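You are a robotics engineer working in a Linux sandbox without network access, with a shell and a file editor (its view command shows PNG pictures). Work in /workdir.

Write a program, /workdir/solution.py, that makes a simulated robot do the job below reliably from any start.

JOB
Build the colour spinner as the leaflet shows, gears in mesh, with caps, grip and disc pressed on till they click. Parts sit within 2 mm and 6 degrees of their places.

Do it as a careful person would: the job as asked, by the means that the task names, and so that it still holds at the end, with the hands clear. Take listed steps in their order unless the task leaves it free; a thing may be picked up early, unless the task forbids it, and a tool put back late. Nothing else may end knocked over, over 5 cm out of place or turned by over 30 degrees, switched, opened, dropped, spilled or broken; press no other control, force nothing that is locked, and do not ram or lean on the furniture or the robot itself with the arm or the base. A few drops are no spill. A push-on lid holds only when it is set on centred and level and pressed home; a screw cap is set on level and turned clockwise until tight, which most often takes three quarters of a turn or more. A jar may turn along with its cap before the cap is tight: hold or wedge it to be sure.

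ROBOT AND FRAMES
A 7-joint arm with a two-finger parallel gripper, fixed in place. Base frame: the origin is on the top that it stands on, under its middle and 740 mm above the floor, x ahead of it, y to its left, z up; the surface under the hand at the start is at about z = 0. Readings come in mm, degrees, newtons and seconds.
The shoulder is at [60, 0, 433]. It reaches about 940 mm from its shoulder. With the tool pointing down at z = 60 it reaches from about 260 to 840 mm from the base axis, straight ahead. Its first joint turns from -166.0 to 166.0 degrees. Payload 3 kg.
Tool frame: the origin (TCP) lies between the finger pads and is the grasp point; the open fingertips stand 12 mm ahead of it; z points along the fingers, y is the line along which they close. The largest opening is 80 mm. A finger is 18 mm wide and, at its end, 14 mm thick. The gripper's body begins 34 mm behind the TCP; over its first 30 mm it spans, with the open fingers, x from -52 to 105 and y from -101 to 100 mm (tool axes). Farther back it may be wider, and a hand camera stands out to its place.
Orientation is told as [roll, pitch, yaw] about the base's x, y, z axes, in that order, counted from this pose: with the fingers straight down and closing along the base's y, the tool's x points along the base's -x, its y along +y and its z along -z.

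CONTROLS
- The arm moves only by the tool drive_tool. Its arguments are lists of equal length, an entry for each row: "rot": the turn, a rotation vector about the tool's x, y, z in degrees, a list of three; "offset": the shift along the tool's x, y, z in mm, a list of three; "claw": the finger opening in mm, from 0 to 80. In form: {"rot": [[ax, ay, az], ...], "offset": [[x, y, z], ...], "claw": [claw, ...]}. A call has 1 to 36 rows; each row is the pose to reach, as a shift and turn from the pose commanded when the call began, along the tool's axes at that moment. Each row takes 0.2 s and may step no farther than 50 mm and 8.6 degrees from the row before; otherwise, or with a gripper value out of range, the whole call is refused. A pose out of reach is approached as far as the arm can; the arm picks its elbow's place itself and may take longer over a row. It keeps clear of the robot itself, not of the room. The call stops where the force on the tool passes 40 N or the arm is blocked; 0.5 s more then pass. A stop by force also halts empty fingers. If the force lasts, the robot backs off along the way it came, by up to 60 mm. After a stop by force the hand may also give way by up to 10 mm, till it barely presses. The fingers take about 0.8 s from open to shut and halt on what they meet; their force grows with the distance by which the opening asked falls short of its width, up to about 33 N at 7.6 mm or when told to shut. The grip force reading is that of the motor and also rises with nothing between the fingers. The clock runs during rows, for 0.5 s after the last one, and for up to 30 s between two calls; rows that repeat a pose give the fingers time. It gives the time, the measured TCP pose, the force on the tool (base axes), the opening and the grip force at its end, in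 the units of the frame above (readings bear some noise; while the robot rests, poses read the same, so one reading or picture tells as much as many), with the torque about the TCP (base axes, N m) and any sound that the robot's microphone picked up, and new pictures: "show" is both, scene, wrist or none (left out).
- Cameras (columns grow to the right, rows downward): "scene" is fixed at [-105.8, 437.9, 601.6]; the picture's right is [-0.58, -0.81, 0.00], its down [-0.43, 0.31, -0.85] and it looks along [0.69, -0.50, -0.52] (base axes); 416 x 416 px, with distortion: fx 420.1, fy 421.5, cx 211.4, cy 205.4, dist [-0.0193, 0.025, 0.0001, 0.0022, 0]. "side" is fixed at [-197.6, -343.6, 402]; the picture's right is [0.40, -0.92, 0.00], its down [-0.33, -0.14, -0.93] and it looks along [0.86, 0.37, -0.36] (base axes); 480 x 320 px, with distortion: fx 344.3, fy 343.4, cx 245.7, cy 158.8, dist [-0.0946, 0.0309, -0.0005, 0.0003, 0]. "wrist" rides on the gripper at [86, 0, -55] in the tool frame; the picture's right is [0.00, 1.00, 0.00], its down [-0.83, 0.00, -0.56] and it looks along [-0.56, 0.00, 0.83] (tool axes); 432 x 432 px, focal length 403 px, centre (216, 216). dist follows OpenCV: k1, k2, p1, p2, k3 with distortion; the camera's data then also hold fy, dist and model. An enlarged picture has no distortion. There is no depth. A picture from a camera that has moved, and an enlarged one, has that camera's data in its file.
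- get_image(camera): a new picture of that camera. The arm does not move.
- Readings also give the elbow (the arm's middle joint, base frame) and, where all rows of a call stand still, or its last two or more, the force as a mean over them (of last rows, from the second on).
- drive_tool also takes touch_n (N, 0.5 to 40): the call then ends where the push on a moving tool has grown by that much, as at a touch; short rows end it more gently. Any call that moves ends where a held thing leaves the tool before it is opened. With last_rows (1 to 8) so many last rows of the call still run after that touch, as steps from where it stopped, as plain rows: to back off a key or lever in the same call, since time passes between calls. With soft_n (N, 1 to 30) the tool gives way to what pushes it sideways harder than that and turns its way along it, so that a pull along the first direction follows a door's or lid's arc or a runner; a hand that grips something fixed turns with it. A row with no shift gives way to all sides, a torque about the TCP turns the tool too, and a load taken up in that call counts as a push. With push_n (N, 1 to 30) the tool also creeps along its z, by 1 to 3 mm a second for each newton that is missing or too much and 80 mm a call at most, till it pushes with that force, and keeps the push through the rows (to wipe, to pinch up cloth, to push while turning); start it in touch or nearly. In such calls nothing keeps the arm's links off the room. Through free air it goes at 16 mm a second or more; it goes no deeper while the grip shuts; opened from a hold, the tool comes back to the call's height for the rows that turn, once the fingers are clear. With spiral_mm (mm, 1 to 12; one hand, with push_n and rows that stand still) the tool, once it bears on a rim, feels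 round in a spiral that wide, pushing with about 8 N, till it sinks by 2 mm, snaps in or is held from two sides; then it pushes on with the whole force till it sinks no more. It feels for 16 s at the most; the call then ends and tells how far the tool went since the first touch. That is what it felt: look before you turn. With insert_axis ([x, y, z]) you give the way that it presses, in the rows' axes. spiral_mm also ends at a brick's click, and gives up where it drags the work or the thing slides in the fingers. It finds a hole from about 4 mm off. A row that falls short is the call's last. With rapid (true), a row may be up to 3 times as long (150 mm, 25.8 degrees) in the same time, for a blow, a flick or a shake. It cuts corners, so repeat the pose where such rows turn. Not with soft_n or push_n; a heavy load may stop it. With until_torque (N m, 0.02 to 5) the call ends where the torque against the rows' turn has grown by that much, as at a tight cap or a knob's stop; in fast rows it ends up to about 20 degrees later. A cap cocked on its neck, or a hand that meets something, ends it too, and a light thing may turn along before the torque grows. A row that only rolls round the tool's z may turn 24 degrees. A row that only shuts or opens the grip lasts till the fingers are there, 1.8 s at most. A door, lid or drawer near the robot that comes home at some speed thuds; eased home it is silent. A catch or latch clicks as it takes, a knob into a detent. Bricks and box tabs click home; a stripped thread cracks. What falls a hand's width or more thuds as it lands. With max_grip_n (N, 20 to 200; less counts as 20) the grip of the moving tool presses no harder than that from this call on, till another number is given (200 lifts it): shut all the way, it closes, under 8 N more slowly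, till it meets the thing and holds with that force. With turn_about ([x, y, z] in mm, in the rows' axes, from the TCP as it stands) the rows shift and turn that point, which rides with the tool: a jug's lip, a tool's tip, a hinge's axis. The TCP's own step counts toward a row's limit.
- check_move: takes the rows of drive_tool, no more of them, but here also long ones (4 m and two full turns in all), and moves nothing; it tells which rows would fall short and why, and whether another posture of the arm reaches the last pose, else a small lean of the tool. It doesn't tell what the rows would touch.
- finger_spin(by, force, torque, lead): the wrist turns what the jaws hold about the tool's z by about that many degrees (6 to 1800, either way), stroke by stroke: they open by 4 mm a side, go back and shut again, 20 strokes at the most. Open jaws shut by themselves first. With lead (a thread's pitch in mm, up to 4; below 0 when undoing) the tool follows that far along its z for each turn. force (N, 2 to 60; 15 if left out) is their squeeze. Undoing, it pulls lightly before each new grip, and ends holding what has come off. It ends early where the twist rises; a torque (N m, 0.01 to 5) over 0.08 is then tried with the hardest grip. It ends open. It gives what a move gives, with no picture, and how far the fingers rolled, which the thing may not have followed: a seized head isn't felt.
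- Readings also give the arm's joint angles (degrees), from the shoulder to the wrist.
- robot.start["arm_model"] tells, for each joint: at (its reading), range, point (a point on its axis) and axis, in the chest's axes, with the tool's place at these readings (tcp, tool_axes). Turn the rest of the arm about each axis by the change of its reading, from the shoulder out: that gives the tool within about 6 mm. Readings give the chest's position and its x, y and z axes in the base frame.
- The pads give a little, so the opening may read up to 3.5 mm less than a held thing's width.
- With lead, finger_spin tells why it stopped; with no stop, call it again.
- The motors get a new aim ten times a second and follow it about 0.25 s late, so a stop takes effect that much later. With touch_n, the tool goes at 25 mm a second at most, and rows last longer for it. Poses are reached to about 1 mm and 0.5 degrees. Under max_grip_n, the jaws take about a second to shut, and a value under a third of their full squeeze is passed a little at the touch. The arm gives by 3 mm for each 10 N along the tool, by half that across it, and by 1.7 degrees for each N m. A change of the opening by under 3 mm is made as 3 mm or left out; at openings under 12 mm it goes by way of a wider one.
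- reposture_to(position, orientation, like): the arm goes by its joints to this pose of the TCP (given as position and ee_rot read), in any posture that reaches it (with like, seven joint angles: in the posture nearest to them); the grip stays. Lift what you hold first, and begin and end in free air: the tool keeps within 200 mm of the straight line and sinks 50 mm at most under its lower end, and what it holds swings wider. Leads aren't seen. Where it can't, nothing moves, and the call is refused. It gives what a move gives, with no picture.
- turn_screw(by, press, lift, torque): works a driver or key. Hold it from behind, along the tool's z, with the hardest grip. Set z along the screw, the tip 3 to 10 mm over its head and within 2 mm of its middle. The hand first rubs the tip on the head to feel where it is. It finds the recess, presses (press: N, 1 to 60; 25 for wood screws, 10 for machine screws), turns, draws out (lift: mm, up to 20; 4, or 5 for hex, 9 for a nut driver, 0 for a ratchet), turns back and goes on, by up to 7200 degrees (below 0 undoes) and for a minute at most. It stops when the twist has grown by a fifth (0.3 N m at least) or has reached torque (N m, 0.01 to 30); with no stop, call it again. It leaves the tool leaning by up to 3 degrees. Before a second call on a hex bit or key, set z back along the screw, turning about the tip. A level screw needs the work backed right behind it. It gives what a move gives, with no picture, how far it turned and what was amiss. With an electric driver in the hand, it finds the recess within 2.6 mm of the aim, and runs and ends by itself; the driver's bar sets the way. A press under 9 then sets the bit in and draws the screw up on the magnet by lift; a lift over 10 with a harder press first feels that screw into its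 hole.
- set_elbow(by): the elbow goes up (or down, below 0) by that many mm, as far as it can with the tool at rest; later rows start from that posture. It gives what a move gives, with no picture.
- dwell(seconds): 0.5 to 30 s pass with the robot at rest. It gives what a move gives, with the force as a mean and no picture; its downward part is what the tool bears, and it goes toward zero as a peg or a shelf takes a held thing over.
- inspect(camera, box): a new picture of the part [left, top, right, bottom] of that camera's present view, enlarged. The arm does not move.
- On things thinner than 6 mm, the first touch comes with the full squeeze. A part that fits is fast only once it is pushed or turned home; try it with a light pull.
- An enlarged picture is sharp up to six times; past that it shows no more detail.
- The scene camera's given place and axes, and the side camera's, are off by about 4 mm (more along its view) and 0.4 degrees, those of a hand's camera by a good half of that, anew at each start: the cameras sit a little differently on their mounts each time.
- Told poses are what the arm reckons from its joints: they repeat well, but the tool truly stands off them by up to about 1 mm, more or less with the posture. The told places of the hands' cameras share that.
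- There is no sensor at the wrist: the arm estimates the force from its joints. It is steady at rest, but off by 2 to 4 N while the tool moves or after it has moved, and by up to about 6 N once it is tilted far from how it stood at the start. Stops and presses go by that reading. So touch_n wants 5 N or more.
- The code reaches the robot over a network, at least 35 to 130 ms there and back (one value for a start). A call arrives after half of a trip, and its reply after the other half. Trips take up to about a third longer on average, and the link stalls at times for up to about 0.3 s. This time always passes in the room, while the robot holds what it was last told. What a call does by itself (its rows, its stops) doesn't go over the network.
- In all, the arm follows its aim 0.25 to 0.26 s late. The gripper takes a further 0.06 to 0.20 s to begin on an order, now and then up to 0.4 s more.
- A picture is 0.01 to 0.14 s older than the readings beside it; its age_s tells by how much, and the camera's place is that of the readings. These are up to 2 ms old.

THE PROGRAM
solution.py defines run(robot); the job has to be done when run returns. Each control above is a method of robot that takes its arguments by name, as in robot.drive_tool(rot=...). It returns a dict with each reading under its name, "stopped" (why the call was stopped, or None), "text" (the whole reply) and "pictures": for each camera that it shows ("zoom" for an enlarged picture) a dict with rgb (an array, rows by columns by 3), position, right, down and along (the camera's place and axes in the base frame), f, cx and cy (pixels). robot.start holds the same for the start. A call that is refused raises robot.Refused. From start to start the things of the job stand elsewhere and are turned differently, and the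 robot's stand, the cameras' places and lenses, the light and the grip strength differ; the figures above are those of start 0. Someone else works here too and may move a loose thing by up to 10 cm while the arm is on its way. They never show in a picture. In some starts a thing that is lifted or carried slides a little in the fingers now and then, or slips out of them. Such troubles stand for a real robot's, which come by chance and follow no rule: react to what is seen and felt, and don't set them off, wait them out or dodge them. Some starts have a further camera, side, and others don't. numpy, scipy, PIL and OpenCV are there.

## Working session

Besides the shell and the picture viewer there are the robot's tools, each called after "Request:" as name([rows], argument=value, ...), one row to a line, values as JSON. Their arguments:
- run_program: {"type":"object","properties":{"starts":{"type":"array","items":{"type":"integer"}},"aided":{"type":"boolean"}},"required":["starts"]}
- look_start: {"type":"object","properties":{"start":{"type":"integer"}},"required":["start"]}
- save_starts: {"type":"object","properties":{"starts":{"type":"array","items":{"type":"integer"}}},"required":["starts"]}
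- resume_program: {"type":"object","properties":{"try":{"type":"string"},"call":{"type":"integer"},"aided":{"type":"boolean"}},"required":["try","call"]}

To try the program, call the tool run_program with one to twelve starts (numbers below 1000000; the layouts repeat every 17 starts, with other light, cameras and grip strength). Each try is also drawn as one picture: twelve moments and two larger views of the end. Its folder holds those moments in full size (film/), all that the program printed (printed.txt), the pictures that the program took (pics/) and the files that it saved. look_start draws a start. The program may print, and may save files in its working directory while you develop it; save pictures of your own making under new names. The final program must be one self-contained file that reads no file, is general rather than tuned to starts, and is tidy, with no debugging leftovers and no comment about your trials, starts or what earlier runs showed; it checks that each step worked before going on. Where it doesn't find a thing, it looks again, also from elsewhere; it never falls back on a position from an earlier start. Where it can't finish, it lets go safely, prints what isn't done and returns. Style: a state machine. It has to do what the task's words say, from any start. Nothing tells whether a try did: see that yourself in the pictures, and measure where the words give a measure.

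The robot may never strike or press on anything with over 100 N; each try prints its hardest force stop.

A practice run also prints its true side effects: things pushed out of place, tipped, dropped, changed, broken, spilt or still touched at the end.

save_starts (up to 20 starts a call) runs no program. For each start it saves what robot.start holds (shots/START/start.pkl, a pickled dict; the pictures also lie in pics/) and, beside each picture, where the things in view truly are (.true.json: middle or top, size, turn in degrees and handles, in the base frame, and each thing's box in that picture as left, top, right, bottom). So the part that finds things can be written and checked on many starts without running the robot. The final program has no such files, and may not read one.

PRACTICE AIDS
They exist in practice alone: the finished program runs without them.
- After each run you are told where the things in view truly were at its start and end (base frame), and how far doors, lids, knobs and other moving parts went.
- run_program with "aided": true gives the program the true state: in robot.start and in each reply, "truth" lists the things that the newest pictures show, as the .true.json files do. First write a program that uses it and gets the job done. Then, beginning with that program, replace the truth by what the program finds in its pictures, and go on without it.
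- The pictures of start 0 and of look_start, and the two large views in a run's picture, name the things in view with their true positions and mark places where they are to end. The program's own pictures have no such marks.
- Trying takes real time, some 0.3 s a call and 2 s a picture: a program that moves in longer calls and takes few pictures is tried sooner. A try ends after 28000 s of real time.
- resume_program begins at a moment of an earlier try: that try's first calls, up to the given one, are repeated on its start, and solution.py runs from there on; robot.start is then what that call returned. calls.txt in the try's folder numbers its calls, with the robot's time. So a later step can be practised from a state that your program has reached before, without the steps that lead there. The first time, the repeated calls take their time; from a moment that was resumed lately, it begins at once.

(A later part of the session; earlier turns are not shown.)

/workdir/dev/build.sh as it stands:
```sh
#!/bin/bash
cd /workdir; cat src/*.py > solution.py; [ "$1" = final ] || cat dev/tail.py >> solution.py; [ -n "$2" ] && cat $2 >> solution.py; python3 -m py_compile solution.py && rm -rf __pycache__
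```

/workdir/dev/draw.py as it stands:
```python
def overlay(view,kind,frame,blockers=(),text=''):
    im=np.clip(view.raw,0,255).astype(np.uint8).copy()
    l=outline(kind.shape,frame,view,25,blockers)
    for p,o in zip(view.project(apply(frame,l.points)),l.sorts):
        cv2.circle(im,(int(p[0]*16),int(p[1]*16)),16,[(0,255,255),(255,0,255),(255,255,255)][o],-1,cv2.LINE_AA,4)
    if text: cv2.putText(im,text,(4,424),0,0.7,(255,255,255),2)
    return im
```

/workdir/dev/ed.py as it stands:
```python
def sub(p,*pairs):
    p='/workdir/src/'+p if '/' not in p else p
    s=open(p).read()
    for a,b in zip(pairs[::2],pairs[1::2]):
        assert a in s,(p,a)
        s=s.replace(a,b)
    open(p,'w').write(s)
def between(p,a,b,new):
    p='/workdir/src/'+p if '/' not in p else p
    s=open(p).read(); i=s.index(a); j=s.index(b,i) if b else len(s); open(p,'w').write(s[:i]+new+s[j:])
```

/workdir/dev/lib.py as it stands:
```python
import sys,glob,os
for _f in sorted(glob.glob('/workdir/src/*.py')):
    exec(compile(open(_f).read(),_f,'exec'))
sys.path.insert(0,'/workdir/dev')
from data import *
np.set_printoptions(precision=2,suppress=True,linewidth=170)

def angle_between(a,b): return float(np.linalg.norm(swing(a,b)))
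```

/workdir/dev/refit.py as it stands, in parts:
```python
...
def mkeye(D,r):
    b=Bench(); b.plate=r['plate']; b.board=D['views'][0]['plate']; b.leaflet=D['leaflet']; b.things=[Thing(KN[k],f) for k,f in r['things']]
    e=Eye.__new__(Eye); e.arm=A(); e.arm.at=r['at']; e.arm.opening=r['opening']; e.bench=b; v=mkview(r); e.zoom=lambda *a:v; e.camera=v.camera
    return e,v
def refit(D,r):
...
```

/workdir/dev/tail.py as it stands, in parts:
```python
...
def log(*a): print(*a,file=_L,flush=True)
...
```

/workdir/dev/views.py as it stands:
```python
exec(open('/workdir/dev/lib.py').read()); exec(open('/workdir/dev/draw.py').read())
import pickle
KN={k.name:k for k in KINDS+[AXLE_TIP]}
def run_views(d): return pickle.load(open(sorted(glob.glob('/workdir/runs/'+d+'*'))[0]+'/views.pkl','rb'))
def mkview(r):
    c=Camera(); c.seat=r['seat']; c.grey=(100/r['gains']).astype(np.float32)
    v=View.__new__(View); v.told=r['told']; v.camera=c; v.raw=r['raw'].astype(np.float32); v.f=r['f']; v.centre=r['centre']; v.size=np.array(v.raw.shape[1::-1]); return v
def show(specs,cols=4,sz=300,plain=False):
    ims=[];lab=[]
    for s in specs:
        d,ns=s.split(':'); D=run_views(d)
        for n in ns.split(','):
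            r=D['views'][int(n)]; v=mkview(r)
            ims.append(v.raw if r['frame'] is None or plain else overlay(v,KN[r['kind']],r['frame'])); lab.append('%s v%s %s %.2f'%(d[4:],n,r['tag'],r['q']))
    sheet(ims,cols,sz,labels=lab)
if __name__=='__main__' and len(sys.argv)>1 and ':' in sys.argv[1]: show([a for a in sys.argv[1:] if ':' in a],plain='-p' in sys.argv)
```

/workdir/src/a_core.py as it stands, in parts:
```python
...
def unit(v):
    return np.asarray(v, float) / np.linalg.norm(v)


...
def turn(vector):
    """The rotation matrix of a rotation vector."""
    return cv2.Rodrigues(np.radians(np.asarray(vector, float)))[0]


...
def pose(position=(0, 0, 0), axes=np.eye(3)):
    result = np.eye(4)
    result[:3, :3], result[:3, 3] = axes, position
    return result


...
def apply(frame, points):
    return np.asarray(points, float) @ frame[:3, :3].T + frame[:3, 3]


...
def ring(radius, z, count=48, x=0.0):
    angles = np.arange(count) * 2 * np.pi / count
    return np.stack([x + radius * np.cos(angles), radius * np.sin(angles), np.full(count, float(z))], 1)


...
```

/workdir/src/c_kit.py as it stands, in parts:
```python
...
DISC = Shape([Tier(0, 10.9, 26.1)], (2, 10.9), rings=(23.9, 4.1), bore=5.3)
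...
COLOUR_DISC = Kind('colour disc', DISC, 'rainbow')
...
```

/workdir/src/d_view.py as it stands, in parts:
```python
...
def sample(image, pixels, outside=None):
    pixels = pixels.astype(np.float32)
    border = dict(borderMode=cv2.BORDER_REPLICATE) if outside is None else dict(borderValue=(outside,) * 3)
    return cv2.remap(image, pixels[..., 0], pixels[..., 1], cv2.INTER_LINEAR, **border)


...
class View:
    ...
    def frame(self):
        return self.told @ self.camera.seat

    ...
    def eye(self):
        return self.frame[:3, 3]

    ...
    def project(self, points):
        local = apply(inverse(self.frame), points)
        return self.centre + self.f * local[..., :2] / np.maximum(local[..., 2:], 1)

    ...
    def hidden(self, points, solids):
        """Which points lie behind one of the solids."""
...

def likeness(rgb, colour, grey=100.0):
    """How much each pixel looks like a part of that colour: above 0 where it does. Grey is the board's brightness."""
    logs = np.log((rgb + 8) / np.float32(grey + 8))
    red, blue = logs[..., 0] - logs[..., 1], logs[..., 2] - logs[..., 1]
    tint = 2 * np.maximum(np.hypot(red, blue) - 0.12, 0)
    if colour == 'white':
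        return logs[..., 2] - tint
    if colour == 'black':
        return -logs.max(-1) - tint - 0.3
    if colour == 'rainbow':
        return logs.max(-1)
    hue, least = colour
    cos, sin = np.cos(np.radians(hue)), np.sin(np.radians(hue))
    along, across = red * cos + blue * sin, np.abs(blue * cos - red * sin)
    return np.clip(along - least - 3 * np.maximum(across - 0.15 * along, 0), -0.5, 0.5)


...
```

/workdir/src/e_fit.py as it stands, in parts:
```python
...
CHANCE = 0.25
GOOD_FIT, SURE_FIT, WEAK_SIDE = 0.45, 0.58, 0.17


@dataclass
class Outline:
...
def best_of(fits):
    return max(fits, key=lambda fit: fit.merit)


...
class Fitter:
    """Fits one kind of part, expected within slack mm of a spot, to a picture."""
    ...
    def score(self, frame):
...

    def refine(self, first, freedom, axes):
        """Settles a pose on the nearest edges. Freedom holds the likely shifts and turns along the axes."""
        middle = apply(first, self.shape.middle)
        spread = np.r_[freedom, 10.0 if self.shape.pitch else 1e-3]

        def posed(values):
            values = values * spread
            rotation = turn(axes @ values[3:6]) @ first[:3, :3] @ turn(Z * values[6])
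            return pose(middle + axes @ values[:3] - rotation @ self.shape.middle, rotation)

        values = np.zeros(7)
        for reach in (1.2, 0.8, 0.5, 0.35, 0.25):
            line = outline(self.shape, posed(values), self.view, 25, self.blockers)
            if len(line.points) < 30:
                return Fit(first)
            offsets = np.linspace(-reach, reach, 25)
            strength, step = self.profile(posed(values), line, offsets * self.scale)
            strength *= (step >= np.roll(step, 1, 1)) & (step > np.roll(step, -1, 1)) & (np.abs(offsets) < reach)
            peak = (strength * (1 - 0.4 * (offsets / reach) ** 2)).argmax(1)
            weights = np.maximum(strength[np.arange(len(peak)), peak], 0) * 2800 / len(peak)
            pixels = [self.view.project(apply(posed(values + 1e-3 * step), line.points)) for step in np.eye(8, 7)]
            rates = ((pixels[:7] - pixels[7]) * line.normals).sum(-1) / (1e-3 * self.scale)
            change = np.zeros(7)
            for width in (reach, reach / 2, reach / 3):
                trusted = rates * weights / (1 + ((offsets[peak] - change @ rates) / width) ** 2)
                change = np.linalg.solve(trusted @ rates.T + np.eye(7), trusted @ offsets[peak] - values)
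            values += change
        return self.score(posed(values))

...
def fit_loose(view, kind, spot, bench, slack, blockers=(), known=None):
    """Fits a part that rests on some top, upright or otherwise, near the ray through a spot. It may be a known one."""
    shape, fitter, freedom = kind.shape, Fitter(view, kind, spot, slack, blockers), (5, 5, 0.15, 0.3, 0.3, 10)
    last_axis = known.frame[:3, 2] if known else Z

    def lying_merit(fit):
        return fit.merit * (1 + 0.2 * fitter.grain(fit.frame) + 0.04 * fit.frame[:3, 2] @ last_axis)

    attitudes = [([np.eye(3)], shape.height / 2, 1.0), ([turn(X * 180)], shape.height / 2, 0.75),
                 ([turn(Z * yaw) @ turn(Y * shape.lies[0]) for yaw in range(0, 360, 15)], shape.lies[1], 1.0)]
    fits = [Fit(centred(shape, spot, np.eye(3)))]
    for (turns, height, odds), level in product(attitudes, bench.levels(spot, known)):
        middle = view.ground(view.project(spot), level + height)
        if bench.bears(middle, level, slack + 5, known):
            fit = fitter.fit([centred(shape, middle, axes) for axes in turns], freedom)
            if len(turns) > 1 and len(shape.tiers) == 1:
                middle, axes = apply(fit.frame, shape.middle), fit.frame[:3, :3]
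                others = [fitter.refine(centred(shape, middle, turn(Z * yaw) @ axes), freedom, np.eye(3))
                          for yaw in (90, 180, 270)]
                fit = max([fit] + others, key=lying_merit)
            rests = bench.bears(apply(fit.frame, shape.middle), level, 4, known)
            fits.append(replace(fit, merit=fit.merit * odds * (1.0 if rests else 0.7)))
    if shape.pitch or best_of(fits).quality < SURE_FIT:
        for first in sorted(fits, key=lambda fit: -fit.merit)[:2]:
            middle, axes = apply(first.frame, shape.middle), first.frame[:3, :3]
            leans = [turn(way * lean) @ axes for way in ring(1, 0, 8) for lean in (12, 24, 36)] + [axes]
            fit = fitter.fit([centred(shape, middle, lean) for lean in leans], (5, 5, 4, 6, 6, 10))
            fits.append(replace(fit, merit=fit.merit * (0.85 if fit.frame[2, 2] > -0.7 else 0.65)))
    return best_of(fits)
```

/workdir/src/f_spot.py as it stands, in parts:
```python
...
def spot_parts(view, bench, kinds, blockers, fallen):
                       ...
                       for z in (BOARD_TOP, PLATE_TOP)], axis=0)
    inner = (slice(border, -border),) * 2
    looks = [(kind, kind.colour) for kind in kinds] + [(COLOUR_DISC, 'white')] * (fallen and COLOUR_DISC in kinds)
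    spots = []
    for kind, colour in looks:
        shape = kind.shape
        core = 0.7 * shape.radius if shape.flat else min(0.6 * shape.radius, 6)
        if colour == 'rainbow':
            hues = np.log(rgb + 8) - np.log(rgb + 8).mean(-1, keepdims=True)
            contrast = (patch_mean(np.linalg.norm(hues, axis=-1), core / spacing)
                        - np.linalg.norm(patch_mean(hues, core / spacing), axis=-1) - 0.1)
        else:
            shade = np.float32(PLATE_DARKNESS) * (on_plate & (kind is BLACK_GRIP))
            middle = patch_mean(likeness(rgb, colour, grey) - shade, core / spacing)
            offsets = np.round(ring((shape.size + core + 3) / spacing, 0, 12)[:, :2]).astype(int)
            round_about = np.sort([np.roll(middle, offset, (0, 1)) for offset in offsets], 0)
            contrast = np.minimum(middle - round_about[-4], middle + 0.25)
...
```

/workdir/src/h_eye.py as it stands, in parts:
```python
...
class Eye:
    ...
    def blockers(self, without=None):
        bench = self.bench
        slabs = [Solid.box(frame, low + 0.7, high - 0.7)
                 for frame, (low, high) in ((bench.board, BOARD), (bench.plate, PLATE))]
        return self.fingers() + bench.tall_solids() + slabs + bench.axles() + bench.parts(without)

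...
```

```bash
cd /workdir; cut -c1-180 runs/034_start0/log.txt | grep -v set_e | head -70; echo; cut -c1-180 runs/035_start3/log.txt | grep -v set_e | head -70
```

```text
restored 11
> APPROACH #1 t756 cpu1 colour disc on the tall pinion
> SEARCH #1 t756 cpu1 
   v0 loose colour disc q0.80 [-102.   -35.2   27.3] tilt167.0 spin-2.0  0.9s
> NEXT_STEP #6 t760 cpu2 
> APPROACH #6 t760 cpu2 colour disc on the tall pinion
   plan grasp [598.3 -26.6  35.6] y44 p-21 r10 c232 2.5s
   v1 loose colour disc q0.55 [-101.7  -37.7   15.6] tilt13.7 spin179.2  1.3s
   plan grasp [600.6 -23.3  30.2] y-3 p14 r0 c10 0.5s
> APPROACH #10 t769 cpu7 colour disc on the tall pinion
   plan grasp [600.6 -23.3  30.2] y-3 p14 r0 c10 0.5s
   v2 loose colour disc q0.79 [-102.4  -35.8   28. ] tilt166.5 spin0.7  0.9s
   plan grasp [599.6 -25.   35.8] y45 p-20 r10 c229 2.1s
> APPROACH #15 t778 cpu11 colour disc on the tall pinion
   plan grasp [599.6 -25.   35.8] y45 p-20 r10 c229 2.1s
   v3 loose colour disc q0.52 [-100.5  -36.6   17. ] tilt13.8 spin179.1  1.2s
   plan grasp [599.4 -24.3  31.6] y-3 p14 r-0 c10 0.5s
> APPROACH #19 t787 cpu15 colour disc on the tall pinion
   plan grasp [599.4 -24.3  31.6] y-3 p14 r-0 c10 0.5s
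   v4 loose colour disc q0.78 [-102.4  -35.8   28.2] tilt166.3 spin-0.9  0.9s
   plan grasp [598.8 -26.   36.5] y45 p-21 r10 c229 2.2s
> APPROACH #24 t795 cpu19 colour disc on the tall pinion
   plan grasp [598.8 -26.   36.5] y45 p-21 r10 c229 2.3s
   v5 loose colour disc q0.53 [-101.3  -37.7   16.1] tilt13.6 spin-179.8  1.2s
   plan grasp [600.1 -23.3  30.6] y-2 p14 r0 c10 0.6s
> APPROACH #28 t806 cpu23 colour disc on the tall pinion
   plan grasp [600.1 -23.3  30.6] y-2 p14 r0 c10 0.6s
   v6 loose colour disc q0.79 [-102.5  -35.8   28.1] tilt166.4 spin-0.1  0.9s
   plan grasp [598.9 -25.9  36.4] y45 p-20 r10 c229 2.1s
> APPROACH #32 t812 cpu27 colour disc on the tall pinion
   plan grasp [598.9 -25.9  36.4] y45 p-20 r10 c229 2.2s
   v7 loose colour disc q0.54 [-101.6  -37.9   16. ] tilt13.6 spin180.0  1.2s
   plan grasp [600.5 -23.1  30.5] y-2 p14 r0 c11 0.6s
> APPROACH #36 t822 cpu31 colour disc on the tall pinion
   plan grasp [600.5 -23.1  30.5] y-2 p14 r0 c11 0.6s
   v8 loose colour disc q0.81 [-102.5  -35.8   27.9] tilt165.8 spin4.2  0.9s
   plan grasp [598.4 -25.6  34.1] y36 p-18 r8 c227 2.1s
> APPROACH #40 t829 cpu35 colour disc on the tall pinion
   plan grasp [598.4 -25.6  34.1] y36 p-18 r8 c227 2.0s
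   v9 loose colour disc q0.55 [-104.1  -38.3   13.9] tilt13.5 spin-174.8  1.2s
   plan grasp [602.9 -22.8  28.5] y-2 p13 r1 c10 0.6s
> APPROACH #44 t839 cpu39 colour disc on the tall pinion
   plan grasp [602.9 -22.8  28.5] y-2 p13 r1 c10 0.6s
   v10 loose colour disc q0.77 [-102.6  -35.7   28.1] tilt166.4 spin-1.8  0.9s
   plan grasp [599.  -26.1  36.4] y46 p-21 r10 c230 2.4s
> APPROACH #48 t846 cpu43 colour disc on the tall pinion
   plan grasp [599.  -26.1  36.4] y46 p-21 r10 c230 2.4s
   v11 loose colour disc q0.53 [-100.6  -36.9   16.7] tilt13.7 spin179.6  1.2s
   plan grasp [599.4 -24.   31.3] y-2 p14 r0 c10 0.6s
> APPROACH #52 t856 cpu47 colour disc on the tall pinion
   plan grasp [599.4 -24.   31.3] y-2 p14 r0 c10 0.6s
   v12 loose colour disc q0.80 [-102.6  -36.    27.7] tilt166.3 spin3.2  0.9s
   plan grasp [599.1 -25.7  36.1] y46 p-20 r10 c229 2.2s
> APPROACH #56 t863 cpu51 colour disc on the tall pinion
   plan grasp [599.1 -25.7  36.1] y46 p-20 r10 c229 2.2s
   v13 loose colour disc q0.50 [-99.9 -36.4  17.4] tilt13.7 spin-178.8  1.3s
   plan grasp [598.8 -24.4  32. ] y-1 p14 r0 c10 0.6s
> APPROACH #60 t873 cpu56 colour disc on the tall pinion
   plan grasp [598.8 -24.4  32. ] y-1 p14 r0 c10 0.6s
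   v14 loose colour disc q0.79 [-102.4  -35.8   27.6] tilt166.6 spin1.2  1.0s
   plan grasp [598.8 -25.9  35.9] y46 p-21 r10 c229 2.5s
> APPROACH #64 t880 cpu60 colour disc on the tall pinion
   plan grasp [598.8 -25.9  35.9] y46 p-21 r10 c229 2.5s
   v15 loose colour disc q0.54 [-101.2  -37.4   16.6] tilt13.7 spin179.6  1.2s
   plan grasp [600.  -23.6  31.2] y-1 p14 r1 c11 0.6s
> APPROACH #68 t891 cpu65 colour disc on the tall pinion
   plan grasp [600.  -23.6  31.2] y-1 p14 r1 c11 0.6s
   v16 loose colour disc q0.79 [-102.2  -36.    27.9] tilt166.3 spin2.9  1.0s
   plan grasp [598.9 -24.9  34.4] y37 p-19 r8 c229 2.2s
> APPROACH #72 t898 cpu69 colour disc on the tall pinion

restored 2
> APPROACH #1 t304 cpu1 blue gear on axle B
> SEARCH #1 t304 cpu1 
   v0 loose blue gear q0.67 [-212.6   41.9   31.1] tilt179.9 spin153.1  3.5s
> NEXT_STEP #6 t307 cpu4 
> APPROACH #6 t307 cpu4 blue gear on axle B
   plan grasp [ 463.8 -536.3   29.4] y-83 p-30 r0 c218 0.4s
   v1 loose blue gear q0.59 [-211.3   40.3   31. ] tilt179.8 spin34.9  2.5s
   plan grasp [ 464.  -534.2   29.2] y-83 p-30 r-0 c215 0.3s
> GRASP #10 t316 cpu8 
   #12 drive {'touch_n': 8} t323 [464.0, -533.4, 29.4] F [-0.1, -0.2, 0.8] op 65.8 
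> CARRY #15 t326 cpu8 
   plan setting_down [ 437.8 -286.5   39.9] y-23 p60 r-0 c217 0.2s
   v2 held blue gear q0.46 moved [-1.1 -0.3  1.3] turned [-0.2  0.3  0.1]  1.1s
   plan setting_down [ 438.5 -286.5   41.6] y-23 p60 r0 c203 0.2s
> SET_DOWN #20 t335 cpu10 
   #22 drive {'touch_n': 6} t340 [438.7, -285.9, 42.0] F [-0.8, 0.3, 1.1] op 50.4 stopped in row 5: touch
> APPROACH #25 t343 cpu10 blue gear on axle B
   plan grasp [ 435.3 -285.2   41.7] y-23 p-15 r-1 c91 0.4s
   v3 loose blue gear q0.62 [ -18.6 -119.1   37.6] tilt90.2 spin21.9  3.1s
   plan grasp [ 434.7 -284.5   41.2] y-23 p-15 r-0 c88 0.4s
> GRASP #29 t349 cpu14 
   #31 drive {'touch_n': 8} t357 [434.1, -283.7, 41.3] F [0.2, 0.8, 2.5] op 66.2 
> CARRY #34 t360 cpu14 
   plan setting_down [ 432.1 -283.2   27.1] y37 p57 r0 c24 0.1s
   v4 held blue gear q0.65 moved [-1.  -0.2  1.1] turned [0.  0.  0.2]  1.2s
   plan setting_down [ 432.3 -282.7   28.5] y37 p57 r0 c19 0.1s
> SET_DOWN #38 t366 cpu16 
   #40 drive {'touch_n': 6} t371 [432.1, -282.8, 28.6] F [-1.1, 1.0, -1.4] op 50.4 
> APPROACH #43 t374 cpu16 blue gear on axle B
   plan grasp [ 432.5 -283.6   35.1] y31 p-0 r-0 c6 0.3s
   v5 loose blue gear q0.60 [ -10.1 -111.5   11.9] tilt0.0 spin-142.3  2.4s
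   plan grasp [ 428.7 -286.1   35.1] y29 p-0 r0 c3 0.3s
> GRASP #47 t380 cpu19 
   #49 drive {'touch_n': 8} t386 [428.7, -285.9, 35.2] F [1.3, -0.4, 1.3] op 37.2 
> CARRY #52 t390 cpu19 
   plan fitting [ 355.1 -370.2   55.2] y4 p-0 r0 c1 0.0s
   v6 held blue gear q0.60 moved [-0.6 -0.3  1.2] turned [-0.4  1.   0. ]  1.3s
   plate moved 0.07 0.66 0.00deg
   v8 sight axle tip q0.74 True
   plan fitting [ 353.7 -370.4   56.4] y5 p-1 r-0 c0 0.0s
> INSERT #57 t393 cpu21 
   #61 drive {'touch_n': 16.0} t400 [353.8, -369.8, 55.3] F [0.8, 0.5, 0.0] op 21.8 
> VERIFY #64 t403 cpu21 
   plate moved -0.01 -0.77 -0.01deg
   v9 upright blue gear q0.61 [-17.3   0.1  31.1] tilt1.1 spin-92.0  0.7s
> NEXT_STEP #69 t409 cpu22 
> APPROACH #69 t409 cpu22 medium spacer on axle C
   plan grasp [ 194.9 -228.7   35.2] y-105 p10 r0 c18 4.7s
   v10 loose medium spacer q0.72 [197.4  12.   12. ] tilt0.1 spin-133.8  0.6s
   plan grasp [ 194.5 -227.5   35.2] y-105 p10 r-0 c17 4.1s
> GRASP #74 t418 cpu31 
   #76 drive {'touch_n': 8} t427 [194.1, -226.8, 36.1] F [0.4, -0.3, 1.6] op 30.0 
> CARRY #79 t431 cpu31 
   plan fitting [ 331.  -346.1   50.2] y-45 p10 r0 c6 0.1s
   v11 held medium spacer q0.65 moved [-0.7 -0.2  1.3] turned [0.  0.2 0. ]  0.5s
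   plate moved 0.39 0.07 0.00deg
   v13 sight axle tip q0.72 True
   plan fitting [ 330.4 -345.3   46.7] y-45 p10 r0 c0 0.0s
> INSERT #84 t435 cpu32 
   #88 drive {'touch_n': 16.0} t442 [330.5, -345.2, 45.6] F [0.7, -1.4, 0.0] op 14.9 
> VERIFY #91 t445 cpu32 
   plate moved -0.41 -0.10 0.04deg
   v14 upright medium spacer q0.65 [17.3  0.2 21.7] tilt1.0 spin-73.7  0.7s
> NEXT_STEP #96 t450 cpu33 
> APPROACH #96 t450 cpu33 yellow gear on axle C
   plan grasp [ 152.5 -182.4   36.6] y-81 p25 r0 c39 0.8s
   v15 loose yellow gear q0.68 [260.4   9.3  12. ] tilt0.1 spin-0.1  2.8s
   plan grasp [ 152.  -181.8   36.6] y-81 p25 r0 c36 0.7s
> GRASP #100 t455 cpu37 
```

```bash
cd /workdir; python3 dev/views.py 034_start0:0,1,2,3; python3 dev/an.py 35
```

```text
035_start3 #366 t802 cpu85 aS_agcDagcD.....:::agcDagcD::KF
    blue gearB| v2 held blue gear q0.46 moved [-1.1 -0.3 1.3] turned [-0.2 0.3 0.1] 1.1s
    crank gripr| #320 {push_n: 30.0} t754 [292.4, -307.3, 72.5] F [1.1, 2.5, 1.1] op 14.2 heard: snap | stopped in row 10: the force on the tool passed its limit at 40
```

View /workdir/pics/g.png

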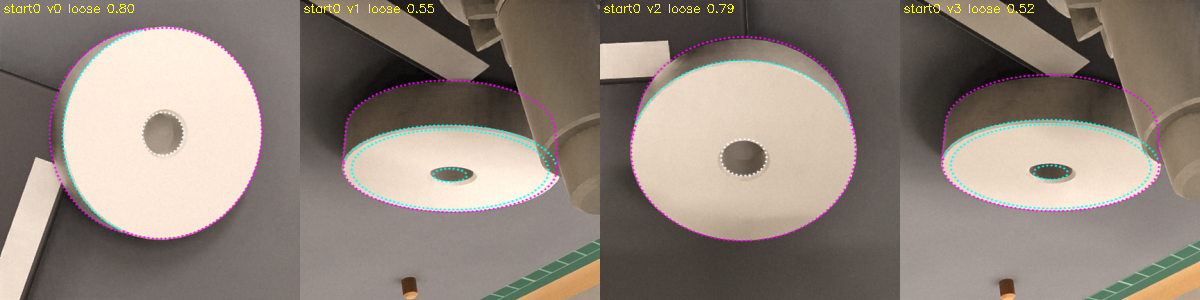

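```bash
cd /workdir; cat > dev/t_face.py <<'EOF'
exec(open("/workdir/dev/refit.py").read().rsplit("\nif __n"+"ame__",1)[0])
out=[]
for p in sorted(glob.glob('/workdir/runs/*/views.pkl')):
    d=p.split('/')[-2]
    if d<'022': continue
    D=run_views(d)
    for n,r in enumerate(D['views']):
        if r['kind']!='colour disc' or r['tag']!='loose' or r['q']<0.45: continue
        v=mkview(r); f=r['frame']; sh=DISC; c=unit(v.eye-apply(f,sh.middle))@f[:3,2]
        logs=np.log(sample(v.rgb,v.project(apply(f,ring(15,sh.height*(c>0))))[None])[0]+8); hues=logs-logs.mean(1,keepdims=True)
        out.append((np.median(np.linalg.norm(hues-np.median(hues,0),axis=1)),d,n,c,r['q']))
out.sort()
print(len(out))
for o in out:
    if o[0]<0.45: print('%.2f %s v%d cos%.2f q%.2f'%o,end=' | ')
print(np.percentile([o[0] for o in out if o[0]>.2],(0,1,5,50,100)))
EOF
python3 dev/t_face.py
```

```text
100
0.00 034_start0 v0 cos-0.94 q0.80 | 0.01 034_start0 v7 cos0.45 q0.54 | 0.01 034_start0 v13 cos0.45 q0.50 | 0.01 034_start0 v5 cos0.45 q0.53 | 0.01 034_start0 v1 cos0.43 q0.55 | 0.01 034_start0 v19 cos0.45 q0.54 | 0.01 034_start0 v18 cos-0.81 q0.80 | 0.01 034_start0 v8 cos-0.80 q0.81 | 0.01 034_start0 v15 cos0.45 q0.54 | 0.01 034_start0 v11 cos0.44 q0.53 | 0.01 034_start0 v10 cos-0.82 q0.77 | 0.01 034_start0 v16 cos-0.81 q0.79 | 0.01 034_start0 v20 cos-0.81 q0.79 | 0.01 034_start0 v3 cos0.45 q0.52 | 0.01 034_start0 v14 cos-0.81 q0.79 | 0.01 034_start0 v4 cos-0.81 q0.78 | 0.01 034_start0 v6 cos-0.81 q0.79 | 0.01 034_start0 v12 cos-0.81 q0.80 | 0.01 034_start0 v2 cos-0.81 q0.79 | 0.01 034_start0 v17 cos0.45 q0.57 | 0.01 034_start0 v9 cos0.46 q0.55 | [0.66 0.66 0.68 0.76 0.92]
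```

```bash
cd /workdir; python3 - <<'EOF'
exec(open('/workdir/dev/ed.py').read())
sub('d_view.py','''def likeness(rgb, colour, grey=100.0):''','''def hues_of(rgb):
    logs = np.log(rgb + 8)
    return logs - logs.mean(-1, keepdims=True)


def likeness(rgb, colour, grey=100.0):''')
sub('f_spot.py',"hues = np.log(rgb + 8) - np.log(rgb + 8).mean(-1, keepdims=True)","hues = hues_of(rgb)")
sub('e_fit.py','''    def refine(self, first, freedom, axes):''','''    def wrong_face(self, frame):
        """Whether the face that the picture shows contradicts a pose of the disc, of which only the top is coloured."""
        facing = unit(self.view.eye - apply(frame, self.shape.middle)) @ frame[:3, 2]
        points = apply(frame, ring(0.6 * self.shape.radius, self.shape.height * (facing > 0)))
        seen = ~self.view.hidden(points, self.blockers)
        if abs(facing) < 0.15 or seen.mean() < 0.5:
            return False
        hues = hues_of(sample(self.view.rgb, self.view.project(points[None, seen]))[0])
        coloured = np.percentile(np.linalg.norm(hues - np.median(hues, 0), axis=1), 70) > 0.3
        return coloured != (facing > 0)

    def refine(self, first, freedom, axes):''',
'''    shape, fitter, freedom = kind.shape, Fitter(view, kind, spot, slack, blockers), (5, 5, 0.15, 0.3, 0.3, 10)
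''','''    shape, fitter = kind.shape, Fitter(view, kind, spot, slack, blockers)
''',
"for axes in turns], freedom)","for axes in turns], LEVEL)",
"turn(Z * yaw) @ axes), freedom, np.eye(3))","turn(Z * yaw) @ axes), LEVEL)",
"for lean in leans], (5, 5, 4, 6, 6, 10))","for lean in leans], LEANING)",
"def refine(self, first, freedom, axes):","def refine(self, first, freedom, axes=np.eye(3)):",
"GOOD_FIT, SURE_FIT, WEAK_SIDE = 0.45, 0.58, 0.17\n","""GOOD_FIT, SURE_FIT, WEAK_SIDE = 0.45, 0.58, 0.17
# The likely shifts and turns of a part that rests on a level top, and of one that leans on something.
LEVEL, LEANING = (5, 5, 0.15, 0.3, 0.3, 10), (5, 5, 4, 6, 6, 10)
""",
'''else 0.65)))
    return best_of(fits)
''','''else 0.65)))
    best = best_of(fits)
    if kind is COLOUR_DISC and fitter.wrong_face(best.frame):
        return fitter.refine(best.frame @ pose(2 * shape.middle, turn(X * 180)), LEANING)
    return best
''')
EOF
python3 dev/refit.py 034_start0:0,1,2,3,5,9,17 ; dev/build.sh dev /tmp/resume.py
```

```text
start0 v0 0.80>0.80 [596.22 -25.48  22.12] [-0.22  0.01 -0.97]
start0 v1 0.55>0.78 [598.3  -23.27  21.59] [-0.24  0.02 -0.97]
start0 v2 0.79>0.81 [596.71 -24.93  23.1 ] [-0.24 -0.01 -0.97]
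start0 v3 0.52>0.77 [598.33 -23.21  21.87] [-0.24  0.01 -0.97]
start0 v5 0.53>0.78 [598.12 -23.1   21.82] [-0.24  0.01 -0.97]
start0 v9 0.55>0.76 [600.22 -22.88  20.32] [-0.24  0.02 -0.97]
start0 v17 0.57>0.76 [600.75 -22.34  20.18] [-0.23  0.02 -0.97]
```

Request:
resume_program(try="030_start0", call=562)

```text
start 0: the program ran to its end; ended at 869 s after 79 calls; force stops 0; side effects: none; picture: runs/036_start0/film.png
truly, at the start (base frame, mm): gear plate middle [495.0, -60.0, 46.0], turned -180.0 degrees; tall pinion middle [465.0, -159.0, 26.0], turned 89.0 degrees; short spacer middle [780.0, 120.0, 5.0], turned 114.0 degrees; medium spacer middle [286.0, 20.0, 22.0], turned -90.0 degrees; long spacer middle [654.0, -10.0, 27.0], turned -87.0 degrees; double gear middle [787.0, -46.0, 22.0], turned 115.0 degrees; double gear middle [235.0, -70.0, 22.0], turned -180.0 degrees; crank gear middle [335.0, -70.0, 25.0], turned -180.0 degrees; axle cap middle [673.0, 107.0, 7.0], turned 12.0 degrees; axle cap middle [489.0, 65.0, 19.0], turned -26.0 degrees; axle cap middle [215.0, -129.0, 7.0], turned -85.0 degrees; crank grip middle [439.0, 59.0, 20.0], turned -178.0 degrees; colour disc middle [605.0, 38.0, 18.0], turned 180.0 degrees; gear project board middle [495.0, -20.0, 10.0], turned 180.0 degrees
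truly, at the end (base frame, mm): gear plate middle [495.0, -60.0, 46.0], turned 180.0 degrees; tall pinion middle [547.0, -60.0, 48.0], turned 97.0 degrees; long spacer middle [443.0, -60.0, 37.0], turned -27.0 degrees; double gear middle [512.0, -60.0, 42.0], turned 108.0 degrees; double gear middle [478.0, -60.0, 52.0], turned -117.0 degrees; crank gear middle [443.0, -60.0, 65.0], turned -178.0 degrees; axle cap middle [478.0, -60.0, 68.0], turned 29.0 degrees; axle cap middle [512.0, -60.0, 58.0], turned -58.0 degrees; axle cap middle [443.0, -60.0, 78.0], turned -56.0 degrees; crank grip middle [425.0, -61.0, 75.0], turned 15.0 degrees; colour disc middle [547.0, -60.0, 72.0], turned -170.0 degrees; gear project board middle [495.0, -20.0, 10.0], turned -180.0 degrees; colour spinner leaflet middle [411.0, -306.0, 133.0], turned 176.0 degrees
The colour spinner is built.
```

Request:
resume_program(try="030_start4", call=664)

```text
start 4: the program ran to its end; ended at 1036 s after 83 calls; force stops 0; side effects: none; picture: runs/037_start4/film.png
truly, at the start (base frame, mm): gear plate middle [390.0, 308.0, 46.0], turned -135.0 degrees; tall pinion middle [307.0, 368.0, 38.0], turned 89.0 degrees; short spacer middle [479.0, 442.0, 17.0], turned 138.0 degrees; medium spacer middle [217.0, 193.0, 22.0], turned -38.0 degrees; long spacer middle [458.0, 549.0, 27.0], turned -92.0 degrees; double gear middle [542.0, 497.0, 22.0], turned -107.0 degrees; double gear middle [212.0, 118.0, 22.0], turned -135.0 degrees; crank gear middle [287.0, 144.0, 25.0], turned 36.0 degrees; axle cap middle [492.0, 567.0, 19.0], turned 69.0 degrees; axle cap middle [513.0, 401.0, 19.0], turned 50.0 degrees; axle cap middle [101.0, 231.0, 7.0], turned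 -135.0 degrees; crank grip middle [544.0, 309.0, 8.0], turned 162.0 degrees; colour disc middle [399.0, 455.0, 18.0], turned -135.0 degrees; colour spinner leaflet middle [599.0, 108.0, 133.0], turned -138.0 degrees; gear project board middle [362.0, 336.0, 10.0], turned -135.0 degrees
truly, at the end (base frame, mm): gear plate middle [391.0, 307.0, 46.0], turned -136.0 degrees; tall pinion middle [428.0, 343.0, 48.0], turned 49.0 degrees; short spacer middle [403.0, 319.0, 27.0], turned 174.0 degrees; medium spacer middle [379.0, 295.0, 32.0], turned -49.0 degrees; long spacer middle [354.0, 271.0, 37.0], turned -37.0 degrees; double gear middle [403.0, 319.0, 42.0], turned -91.0 degrees; double gear middle [378.0, 295.0, 52.0], turned -128.0 degrees; crank gear middle [354.0, 271.0, 65.0], turned -137.0 degrees; axle cap middle [378.0, 295.0, 68.0], turned 69.0 degrees; axle cap middle [403.0, 319.0, 58.0], turned 37.0 degrees; axle cap middle [354.0, 271.0, 78.0], turned -151.0 degrees; crank grip middle [341.0, 259.0, 75.0], turned 57.0 degrees; colour disc middle [428.0, 343.0, 72.0], turned -87.0 degrees; gear project board middle [362.0, 336.0, 10.0], turned -135.0 degrees; colour spinner leaflet middle [599.0, 108.0, 133.0], turned -138.0 degrees
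The colour spinner is built.
```

Request:
resume_program(try="030_start6", call=535)

```text
start 6: the program ran to its end; ended at 793 s after 82 calls; force stops 0; side effects: none; picture: runs/038_start6/film.png
truly, at the start (base frame, mm): gear plate middle [495.0, -60.0, 46.0], turned -180.0 degrees; tall pinion middle [631.0, -100.0, 38.0], turned 59.0 degrees; short spacer middle [712.0, 117.0, 5.0], turned -158.0 degrees; medium spacer middle [308.0, -17.0, 22.0], turned -64.0 degrees; long spacer middle [668.0, 74.0, 27.0], turned 113.0 degrees; double gear middle [782.0, -45.0, 22.0], turned 138.0 degrees; double gear middle [235.0, -70.0, 22.0], turned -180.0 degrees; crank gear middle [288.0, -162.0, 13.0], turned 41.0 degrees; axle cap middle [657.0, 111.0, 7.0], turned -106.0 degrees; axle cap middle [380.0, 6.0, 19.0], turned 6.0 degrees; axle cap middle [249.0, 2.0, 19.0], turned 46.0 degrees; crank grip middle [466.0, 58.0, 20.0], turned -82.0 degrees; colour disc middle [605.0, 38.0, 18.0], turned -180.0 degrees; gear project board middle [495.0, -20.0, 10.0], turned -180.0 degrees; colour spinner leaflet middle [598.0, -344.0, 133.0], turned -178.0 degrees
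truly, at the end (base frame, mm): gear plate middle [496.0, -60.0, 46.0], turned 180.0 degrees; tall pinion middle [547.0, -60.0, 48.0], turned 56.0 degrees; short spacer middle [513.0, -60.0, 27.0], turned 159.0 degrees; medium spacer middle [478.0, -60.0, 32.0], turned -4.0 degrees; long spacer middle [444.0, -60.0, 37.0], turned 125.0 degrees; double gear middle [513.0, -60.0, 42.0], turned 173.0 degrees; double gear middle [479.0, -60.0, 52.0], turned -115.0 degrees; crank gear middle [444.0, -60.0, 65.0], turned -179.0 degrees; axle cap middle [478.0, -60.0, 68.0], turned 83.0 degrees; axle cap middle [513.0, -60.0, 58.0], turned 29.0 degrees; axle cap middle [444.0, -60.0, 78.0], turned 70.0 degrees; crank grip middle [426.0, -60.0, 75.0], turned -163.0 degrees; colour disc middle [547.0, -60.0, 72.0], turned 168.0 degrees; gear project board middle [495.0, -20.0, 10.0], turned -180.0 degrees; colour spinner leaflet middle [598.0, -344.0, 133.0], turned -178.0 degrees
The colour spinner is built.
```

Request:
resume_program(try="029_start135", call=485)

```text
start 135: the program ran to its end; ended at 756 s after 91 calls; force stops 0; side effects: none; picture: runs/039_start135/film.png
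truly, at the start (base frame, mm): gear plate middle [392.0, 308.0, 46.0], turned -135.0 degrees; tall pinion middle [286.0, 365.0, 38.0], turned 141.0 degrees; short spacer middle [454.0, 532.0, 17.0], turned -118.0 degrees; medium spacer middle [319.0, 122.0, 10.0], turned -69.0 degrees; long spacer middle [499.0, 442.0, 27.0], turned 131.0 degrees; double gear middle [547.0, 515.0, 22.0], turned 50.0 degrees; double gear middle [216.0, 117.0, 22.0], turned -135.0 degrees; crank gear middle [291.0, 62.0, 13.0], turned 55.0 degrees; axle cap middle [433.0, 584.0, 7.0], turned 58.0 degrees; axle cap middle [447.0, 186.0, 7.0], turned 86.0 degrees; crank grip middle [532.0, 340.0, 8.0], turned 35.0 degrees; colour disc middle [401.0, 455.0, 18.0], turned -135.0 degrees; gear project board middle [364.0, 336.0, 10.0], turned -135.0 degrees
truly, at the end (base frame, mm): gear plate middle [392.0, 308.0, 46.0], turned -135.0 degrees; tall pinion middle [429.0, 344.0, 48.0], turned 161.0 degrees; short spacer middle [404.0, 320.0, 27.0], turned -118.0 degrees; medium spacer middle [380.0, 296.0, 32.0], turned 21.0 degrees; long spacer middle [356.0, 271.0, 37.0], turned -169.0 degrees; double gear middle [404.0, 320.0, 42.0], turned 54.0 degrees; double gear middle [380.0, 295.0, 52.0], turned -106.0 degrees; crank gear middle [356.0, 271.0, 65.0], turned -135.0 degrees; axle cap middle [380.0, 296.0, 68.0], turned 75.0 degrees; axle cap middle [404.0, 320.0, 58.0], turned 106.0 degrees; axle cap middle [356.0, 271.0, 78.0], turned -112.0 degrees; crank grip middle [343.0, 259.0, 75.0], turned -87.0 degrees; colour disc middle [429.0, 344.0, 72.0], turned -134.0 degrees; gear project board middle [364.0, 336.0, 10.0], turned -135.0 degrees; colour spinner leaflet middle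 [543.0, 52.0, 133.0], turned -139.0 degrees
The colour spinner is built.
```

Request:
resume_program(try="030_start1", call=281)

```text
start 1: the program ran to its end; ended at 841 s after 295 calls; force stops 0; side effects: none; picture: runs/040_start1/film.png
truly, at the start (base frame, mm): gear plate middle [308.0, -393.0, 46.0], turned 135.0 degrees; tall pinion middle [327.0, -580.0, 11.0], turned -55.0 degrees; short spacer middle [617.0, -460.0, 5.0], turned -30.0 degrees; medium spacer middle [205.0, -188.0, 22.0], turned -157.0 degrees; long spacer middle [542.0, -463.0, 27.0], turned -125.0 degrees; double gear middle [494.0, -535.0, 22.0], turned 32.0 degrees; double gear middle [117.0, -216.0, 22.0], turned 135.0 degrees; crank gear middle [187.0, -286.0, 25.0], turned 135.0 degrees; axle cap middle [583.0, -425.0, 7.0], turned -48.0 degrees; axle cap middle [214.0, -478.0, 7.0], turned -174.0 degrees; axle cap middle [210.0, -101.0, 19.0], turned 178.0 degrees; crank grip middle [329.0, -523.0, 8.0], turned 15.0 degrees; colour disc middle [455.0, -401.0, 18.0], turned 135.0 degrees; colour spinner leaflet middle [28.0, -511.0, 133.0], turned 129.0 degrees; gear project board middle [336.0, -364.0, 10.0], turned 135.0 degrees; mug middle [-304.0, -495.0, 48.0], turned -175.0 degrees
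truly, at the end (base frame, mm): gear plate middle [307.0, -393.0, 46.0], turned 135.0 degrees; tall pinion middle [344.0, -430.0, 48.0], turned -8.0 degrees; medium spacer middle [295.0, -380.0, 32.0], turned -169.0 degrees; long spacer middle [271.0, -356.0, 37.0], turned -66.0 degrees; double gear middle [319.0, -405.0, 42.0], turned 27.0 degrees; double gear middle [295.0, -381.0, 52.0], turned -87.0 degrees; crank gear middle [271.0, -356.0, 65.0], turned 136.0 degrees; axle cap middle [295.0, -381.0, 68.0], turned -30.0 degrees; axle cap middle [319.0, -405.0, 58.0], turned -127.0 degrees; axle cap middle [270.0, -356.0, 78.0], turned 166.0 degrees; crank grip middle [258.0, -344.0, 75.0], turned -32.0 degrees; colour disc middle [344.0, -430.0, 72.0], turned 135.0 degrees; gear project board middle [336.0, -364.0, 10.0], turned 135.0 degrees; colour spinner leaflet middle [28.0, -511.0, 133.0], turned 129.0 degrees
The colour spinner is built.
```

```bash
cd /workdir; python3 dev/an.py 36-40
```

```text
036_start0 #78 t869 cpu19 aS_agcDagcD:KF
    colour discn| v2 held colour disc q0.62 moved [ 1.7 -0.1 -3.1] turned [ 0.8 1.7 -0.5] 0.3s
    colour discn| v6 held colour disc q0.31 moved [0.4 0. 0.2] turned [-0. 0.2 0. ] 0.4s
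037_start4 #82 t1036 cpu14 aS_agcDagcD:KF
    colour discn| v4 held colour disc q0.40 moved [-0.8 -0.2 1.1] turned [-0. 1.3 0. ] 0.3s
    colour discn| v6 held colour disc q0.39 moved [-0.3 -0.2 0.1] turned [-0.3 -0.3 0. ] 0.3s
038_start6 #81 t793 cpu17 aS_agcDaagcD:KF
    colour discn| v7 held colour disc q0.40 moved [-0.4 0. -0.2] turned [ 0.1 -0. 0. ] 0.4s
039_start135 #90 t756 cpu16 aS_agcD::KF
    crank gripr| v2 held crank grip q0.74 moved [0.9 0.1 0.5] turned [-0.1 -5.2 0.1] 0.3s
    colour discn| v9 held colour disc q0.43 moved [-0.6 -0.1 0.2] turned [-0.3 0. 0. ] 0.3s
040_start1 #294 t841 cpu69 aS_agcDagcD...:::agcD::KF
    yellow gearC| v2 held yellow gear q0.48 moved [-0.1 0.4 0.8] turned [-0.2 0.2 0.1] 1.2s
```

```bash
cd /workdir; cat > dev/t_bal.py <<'EOF'
exec(open("/workdir/dev/refit.py").read().rsplit("\nif __n"+"ame__",1)[0])
def one(d):
    D=run_views(d); out=[]
    for n,r in enumerate(D['views']):
        if r['tag']!='loose' or r['q']<0.45 or r['slack']==8: continue
        k=KN[r['kind']]
        e,v=mkeye(D,r); m=apply(r['frame'],k.shape.middle)
        f=Fitter(v,k,m,1,e.blockers()).score(r['frame'])
        later=[x for x in D['views'][n+1:] if x['kind']==r['kind'] and x['tag']=='loose' and x['slack']==8 and np.linalg.norm(x['spot']-m)<2]
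        out.append((f.weakest,d,n,r['kind'],r['q'],later[0]['q'] if later else -1))
    return out
if __name__=='__main__':
    from multiprocessing import Pool
    ds=[p.split('/')[-2] for p in sorted(glob.glob('/workdir/runs/*/views.pkl')) if p.split('/')[-2]>='022']
    R=sorted(sum(Pool(2).map(one,ds),[])); print(len(R))
    for r in R[:32]: print('%.2f %s v%d %s q%.2f later %.2f'%r)
EOF
OMP_NUM_THREADS=1 timeout 560 python3 dev/t_bal.py; python3 -c "
from PIL import Image
import glob
ims=[Image.open(sorted(glob.glob('runs/%s/film/*'%d))[-1]).convert('RGB') for d in ('036_start0','037_start4','038_start6')]
print(sorted(glob.glob('runs/036_start0/film/*'))[-3:], ims[0].size)
"
```

```text
544
0.00 024_start108 v5 crank grip q0.47 later -1.00
0.00 030_start6 v7 crank grip q0.49 later -1.00
0.00 030_start7 v5 medium spacer q0.53 later -1.00
0.00 023_start102 v6 medium spacer q0.56 later -1.00
0.02 024_start107 v5 medium spacer q0.53 later -1.00
0.02 029_start135 v87 crank grip q0.50 later 0.68
0.02 029_start135 v112 crank grip q0.51 later 0.51
0.02 022_start82 v6 crank grip q0.57 later -1.00
0.03 029_start133 v5 crank grip q0.56 later -1.00
0.03 022_start81 v5 crank grip q0.47 later -1.00
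0.03 029_start135 v88 crank grip q0.49 later -1.00
0.04 024_start105 v6 medium spacer q0.48 later -1.00
0.06 022_start82 v5 medium spacer q0.47 later -1.00
0.07 029_start135 v94 crank grip q0.48 later 0.56
0.07 029_start135 v110 crank grip q0.47 later 0.00
0.12 029_start135 v102 crank grip q0.50 later 0.54
0.14 024_start107 v7 crank grip q0.58 later -1.00
0.22 022_start79 v5 axle cap q0.66 later 0.83
0.24 029_start130 v5 axle cap q0.68 later 0.84
0.29 024_start109 v5 short spacer q0.67 later 0.69
0.32 030_start2 v82 colour disc q0.52 later 0.77
0.32 030_start7 v4 short spacer q0.69 later 0.69
0.34 029_start134 v4 long spacer q0.67 later 0.68
0.41 029_start138 v11 axle cap q0.77 later 0.83
0.42 022_start85 v10 medium spacer q0.74 later 0.72
0.43 029_start134 v1 blue gear q0.54 later 0.60
0.44 030_start2 v1 blue gear q0.53 later 0.60
0.44 030_start1 v1 blue gear q0.55 later 0.61
0.45 029_start138 v1 blue gear q0.55 later 0.62
0.45 029_start133 v3 long spacer q0.69 later 0.71
0.46 030_start4 v1 blue gear q0.55 later 0.61
0.46 029_start137 v1 blue gear q0.59 later 0.64
['runs/036_start0/film/09_839s.png', 'runs/036_start0/film/10_869s.png', 'runs/036_start0/film/11_869s.png'] (640, 400)
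```

View /workdir/runs/036_start0/film.png

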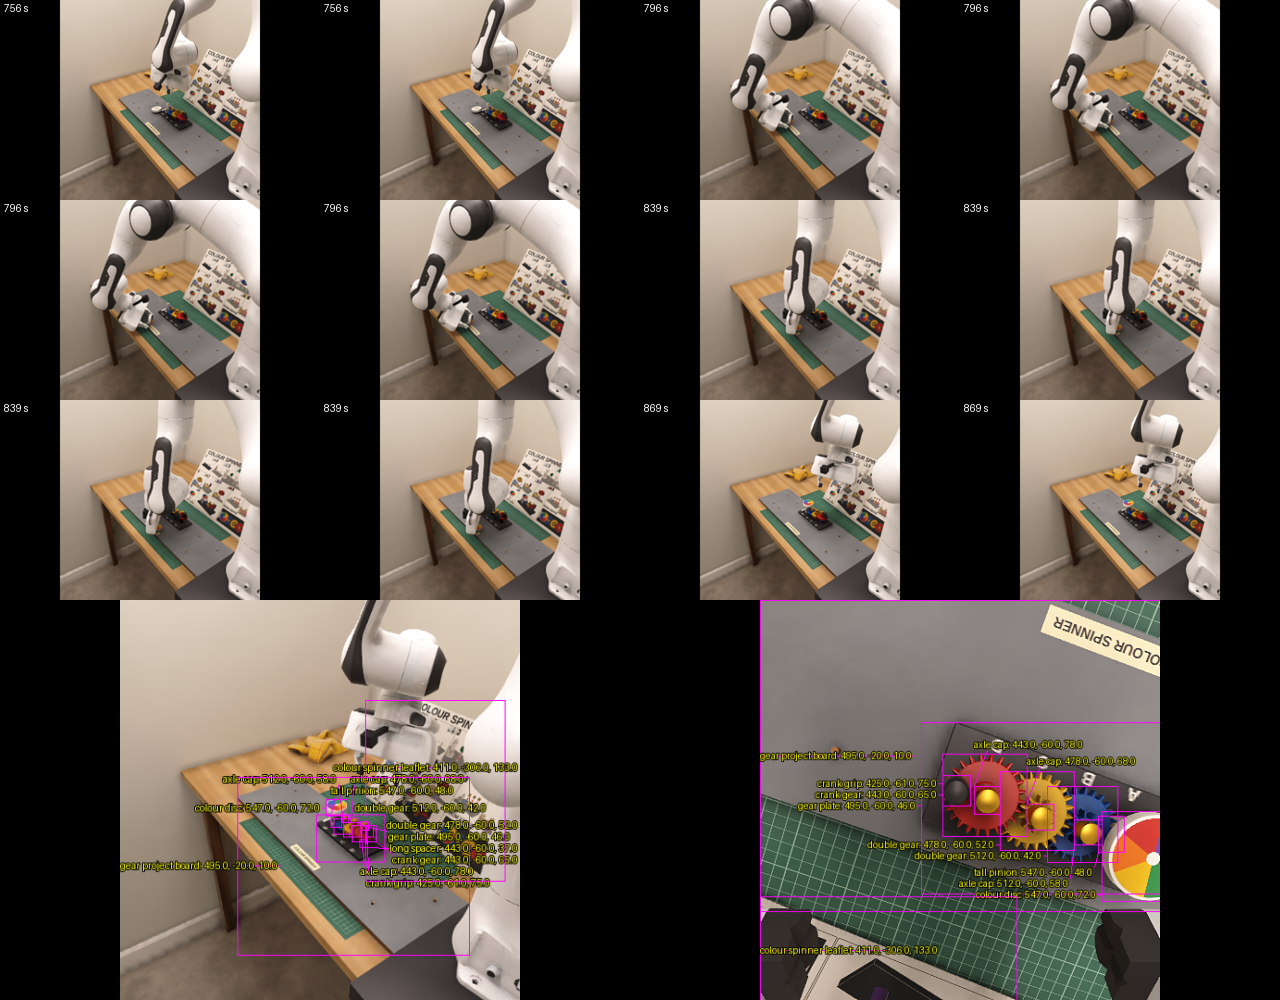

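```bash
cd /workdir; for d in runs/03[1-9]* runs/040*; do echo $d $(stat -c '%y' $d/film.png | cut -c12-19); done; cp -r src /tmp/src_bak_040; dev/build.sh final; awk 'length>120' solution.py; python3 -m pyflakes solution.py 2>&1 | head; diff -r /tmp/src_bak_029 src | grep '^>' | wc -l; sed -n '/^def fit_loose/,$p' src/e_fit.py
```

```text
runs/031_start134 00:00:00
runs/032_start134 00:00:00
runs/033_start134 00:00:00
runs/034_start0 00:00:00
runs/035_start3 00:00:00
runs/036_start0 00:00:00
runs/037_start4 00:00:00
runs/038_start6 00:00:00
runs/039_start135 00:00:00
runs/040_start1 00:00:00
python3.13: No module named pyflakes
184
def fit_loose(view, kind, spot, bench, slack, blockers=(), known=None):
    """Fits a part that rests on some top, upright or otherwise, near the ray through a spot. It may be a known one."""
    shape, fitter = kind.shape, Fitter(view, kind, spot, slack, blockers)
    last_axis = known.frame[:3, 2] if known else Z

    def lying_merit(fit):
        return fit.merit * (1 + 0.2 * fitter.grain(fit.frame) + 0.04 * fit.frame[:3, 2] @ last_axis)

    attitudes = [([np.eye(3)], shape.height / 2, 1.0), ([turn(X * 180)], shape.height / 2, 0.75),
                 ([turn(Z * yaw) @ turn(Y * shape.lies[0]) for yaw in range(0, 360, 15)], shape.lies[1], 1.0)]
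    fits = [Fit(centred(shape, spot, np.eye(3)))]
    for (turns, height, odds), level in product(attitudes, bench.levels(spot, known)):
        middle = view.ground(view.project(spot), level + height)
        if bench.bears(middle, level, slack + 5, known):
            fit = fitter.fit([centred(shape, middle, axes) for axes in turns], LEVEL)
            if len(turns) > 1 and len(shape.tiers) == 1:
                middle, axes = apply(fit.frame, shape.middle), fit.frame[:3, :3]
                others = [fitter.refine(centred(shape, middle, turn(Z * yaw) @ axes), LEVEL)
                          for yaw in (90, 180, 270)]
                fit = max([fit] + others, key=lying_merit)
            rests = bench.bears(apply(fit.frame, shape.middle), level, 4, known)
            fits.append(replace(fit, merit=fit.merit * odds * (1.0 if rests else 0.7)))
    if shape.pitch or best_of(fits).quality < SURE_FIT:
        for first in sorted(fits, key=lambda fit: -fit.merit)[:2]:
            middle, axes = apply(first.frame, shape.middle), first.frame[:3, :3]
            leans = [turn(way * lean) @ axes for way in ring(1, 0, 8) for lean in (12, 24, 36)] + [axes]
            fit = fitter.fit([centred(shape, middle, lean) for lean in leans], LEANING)
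            fits.append(replace(fit, merit=fit.merit * (0.85 if fit.frame[2, 2] > -0.7 else 0.65)))
    best = best_of(fits)
    if kind is COLOUR_DISC and fitter.wrong_face(best.frame):
        return fitter.refine(best.frame @ pose(2 * shape.middle, turn(X * 180)), LEANING)
    return best
```

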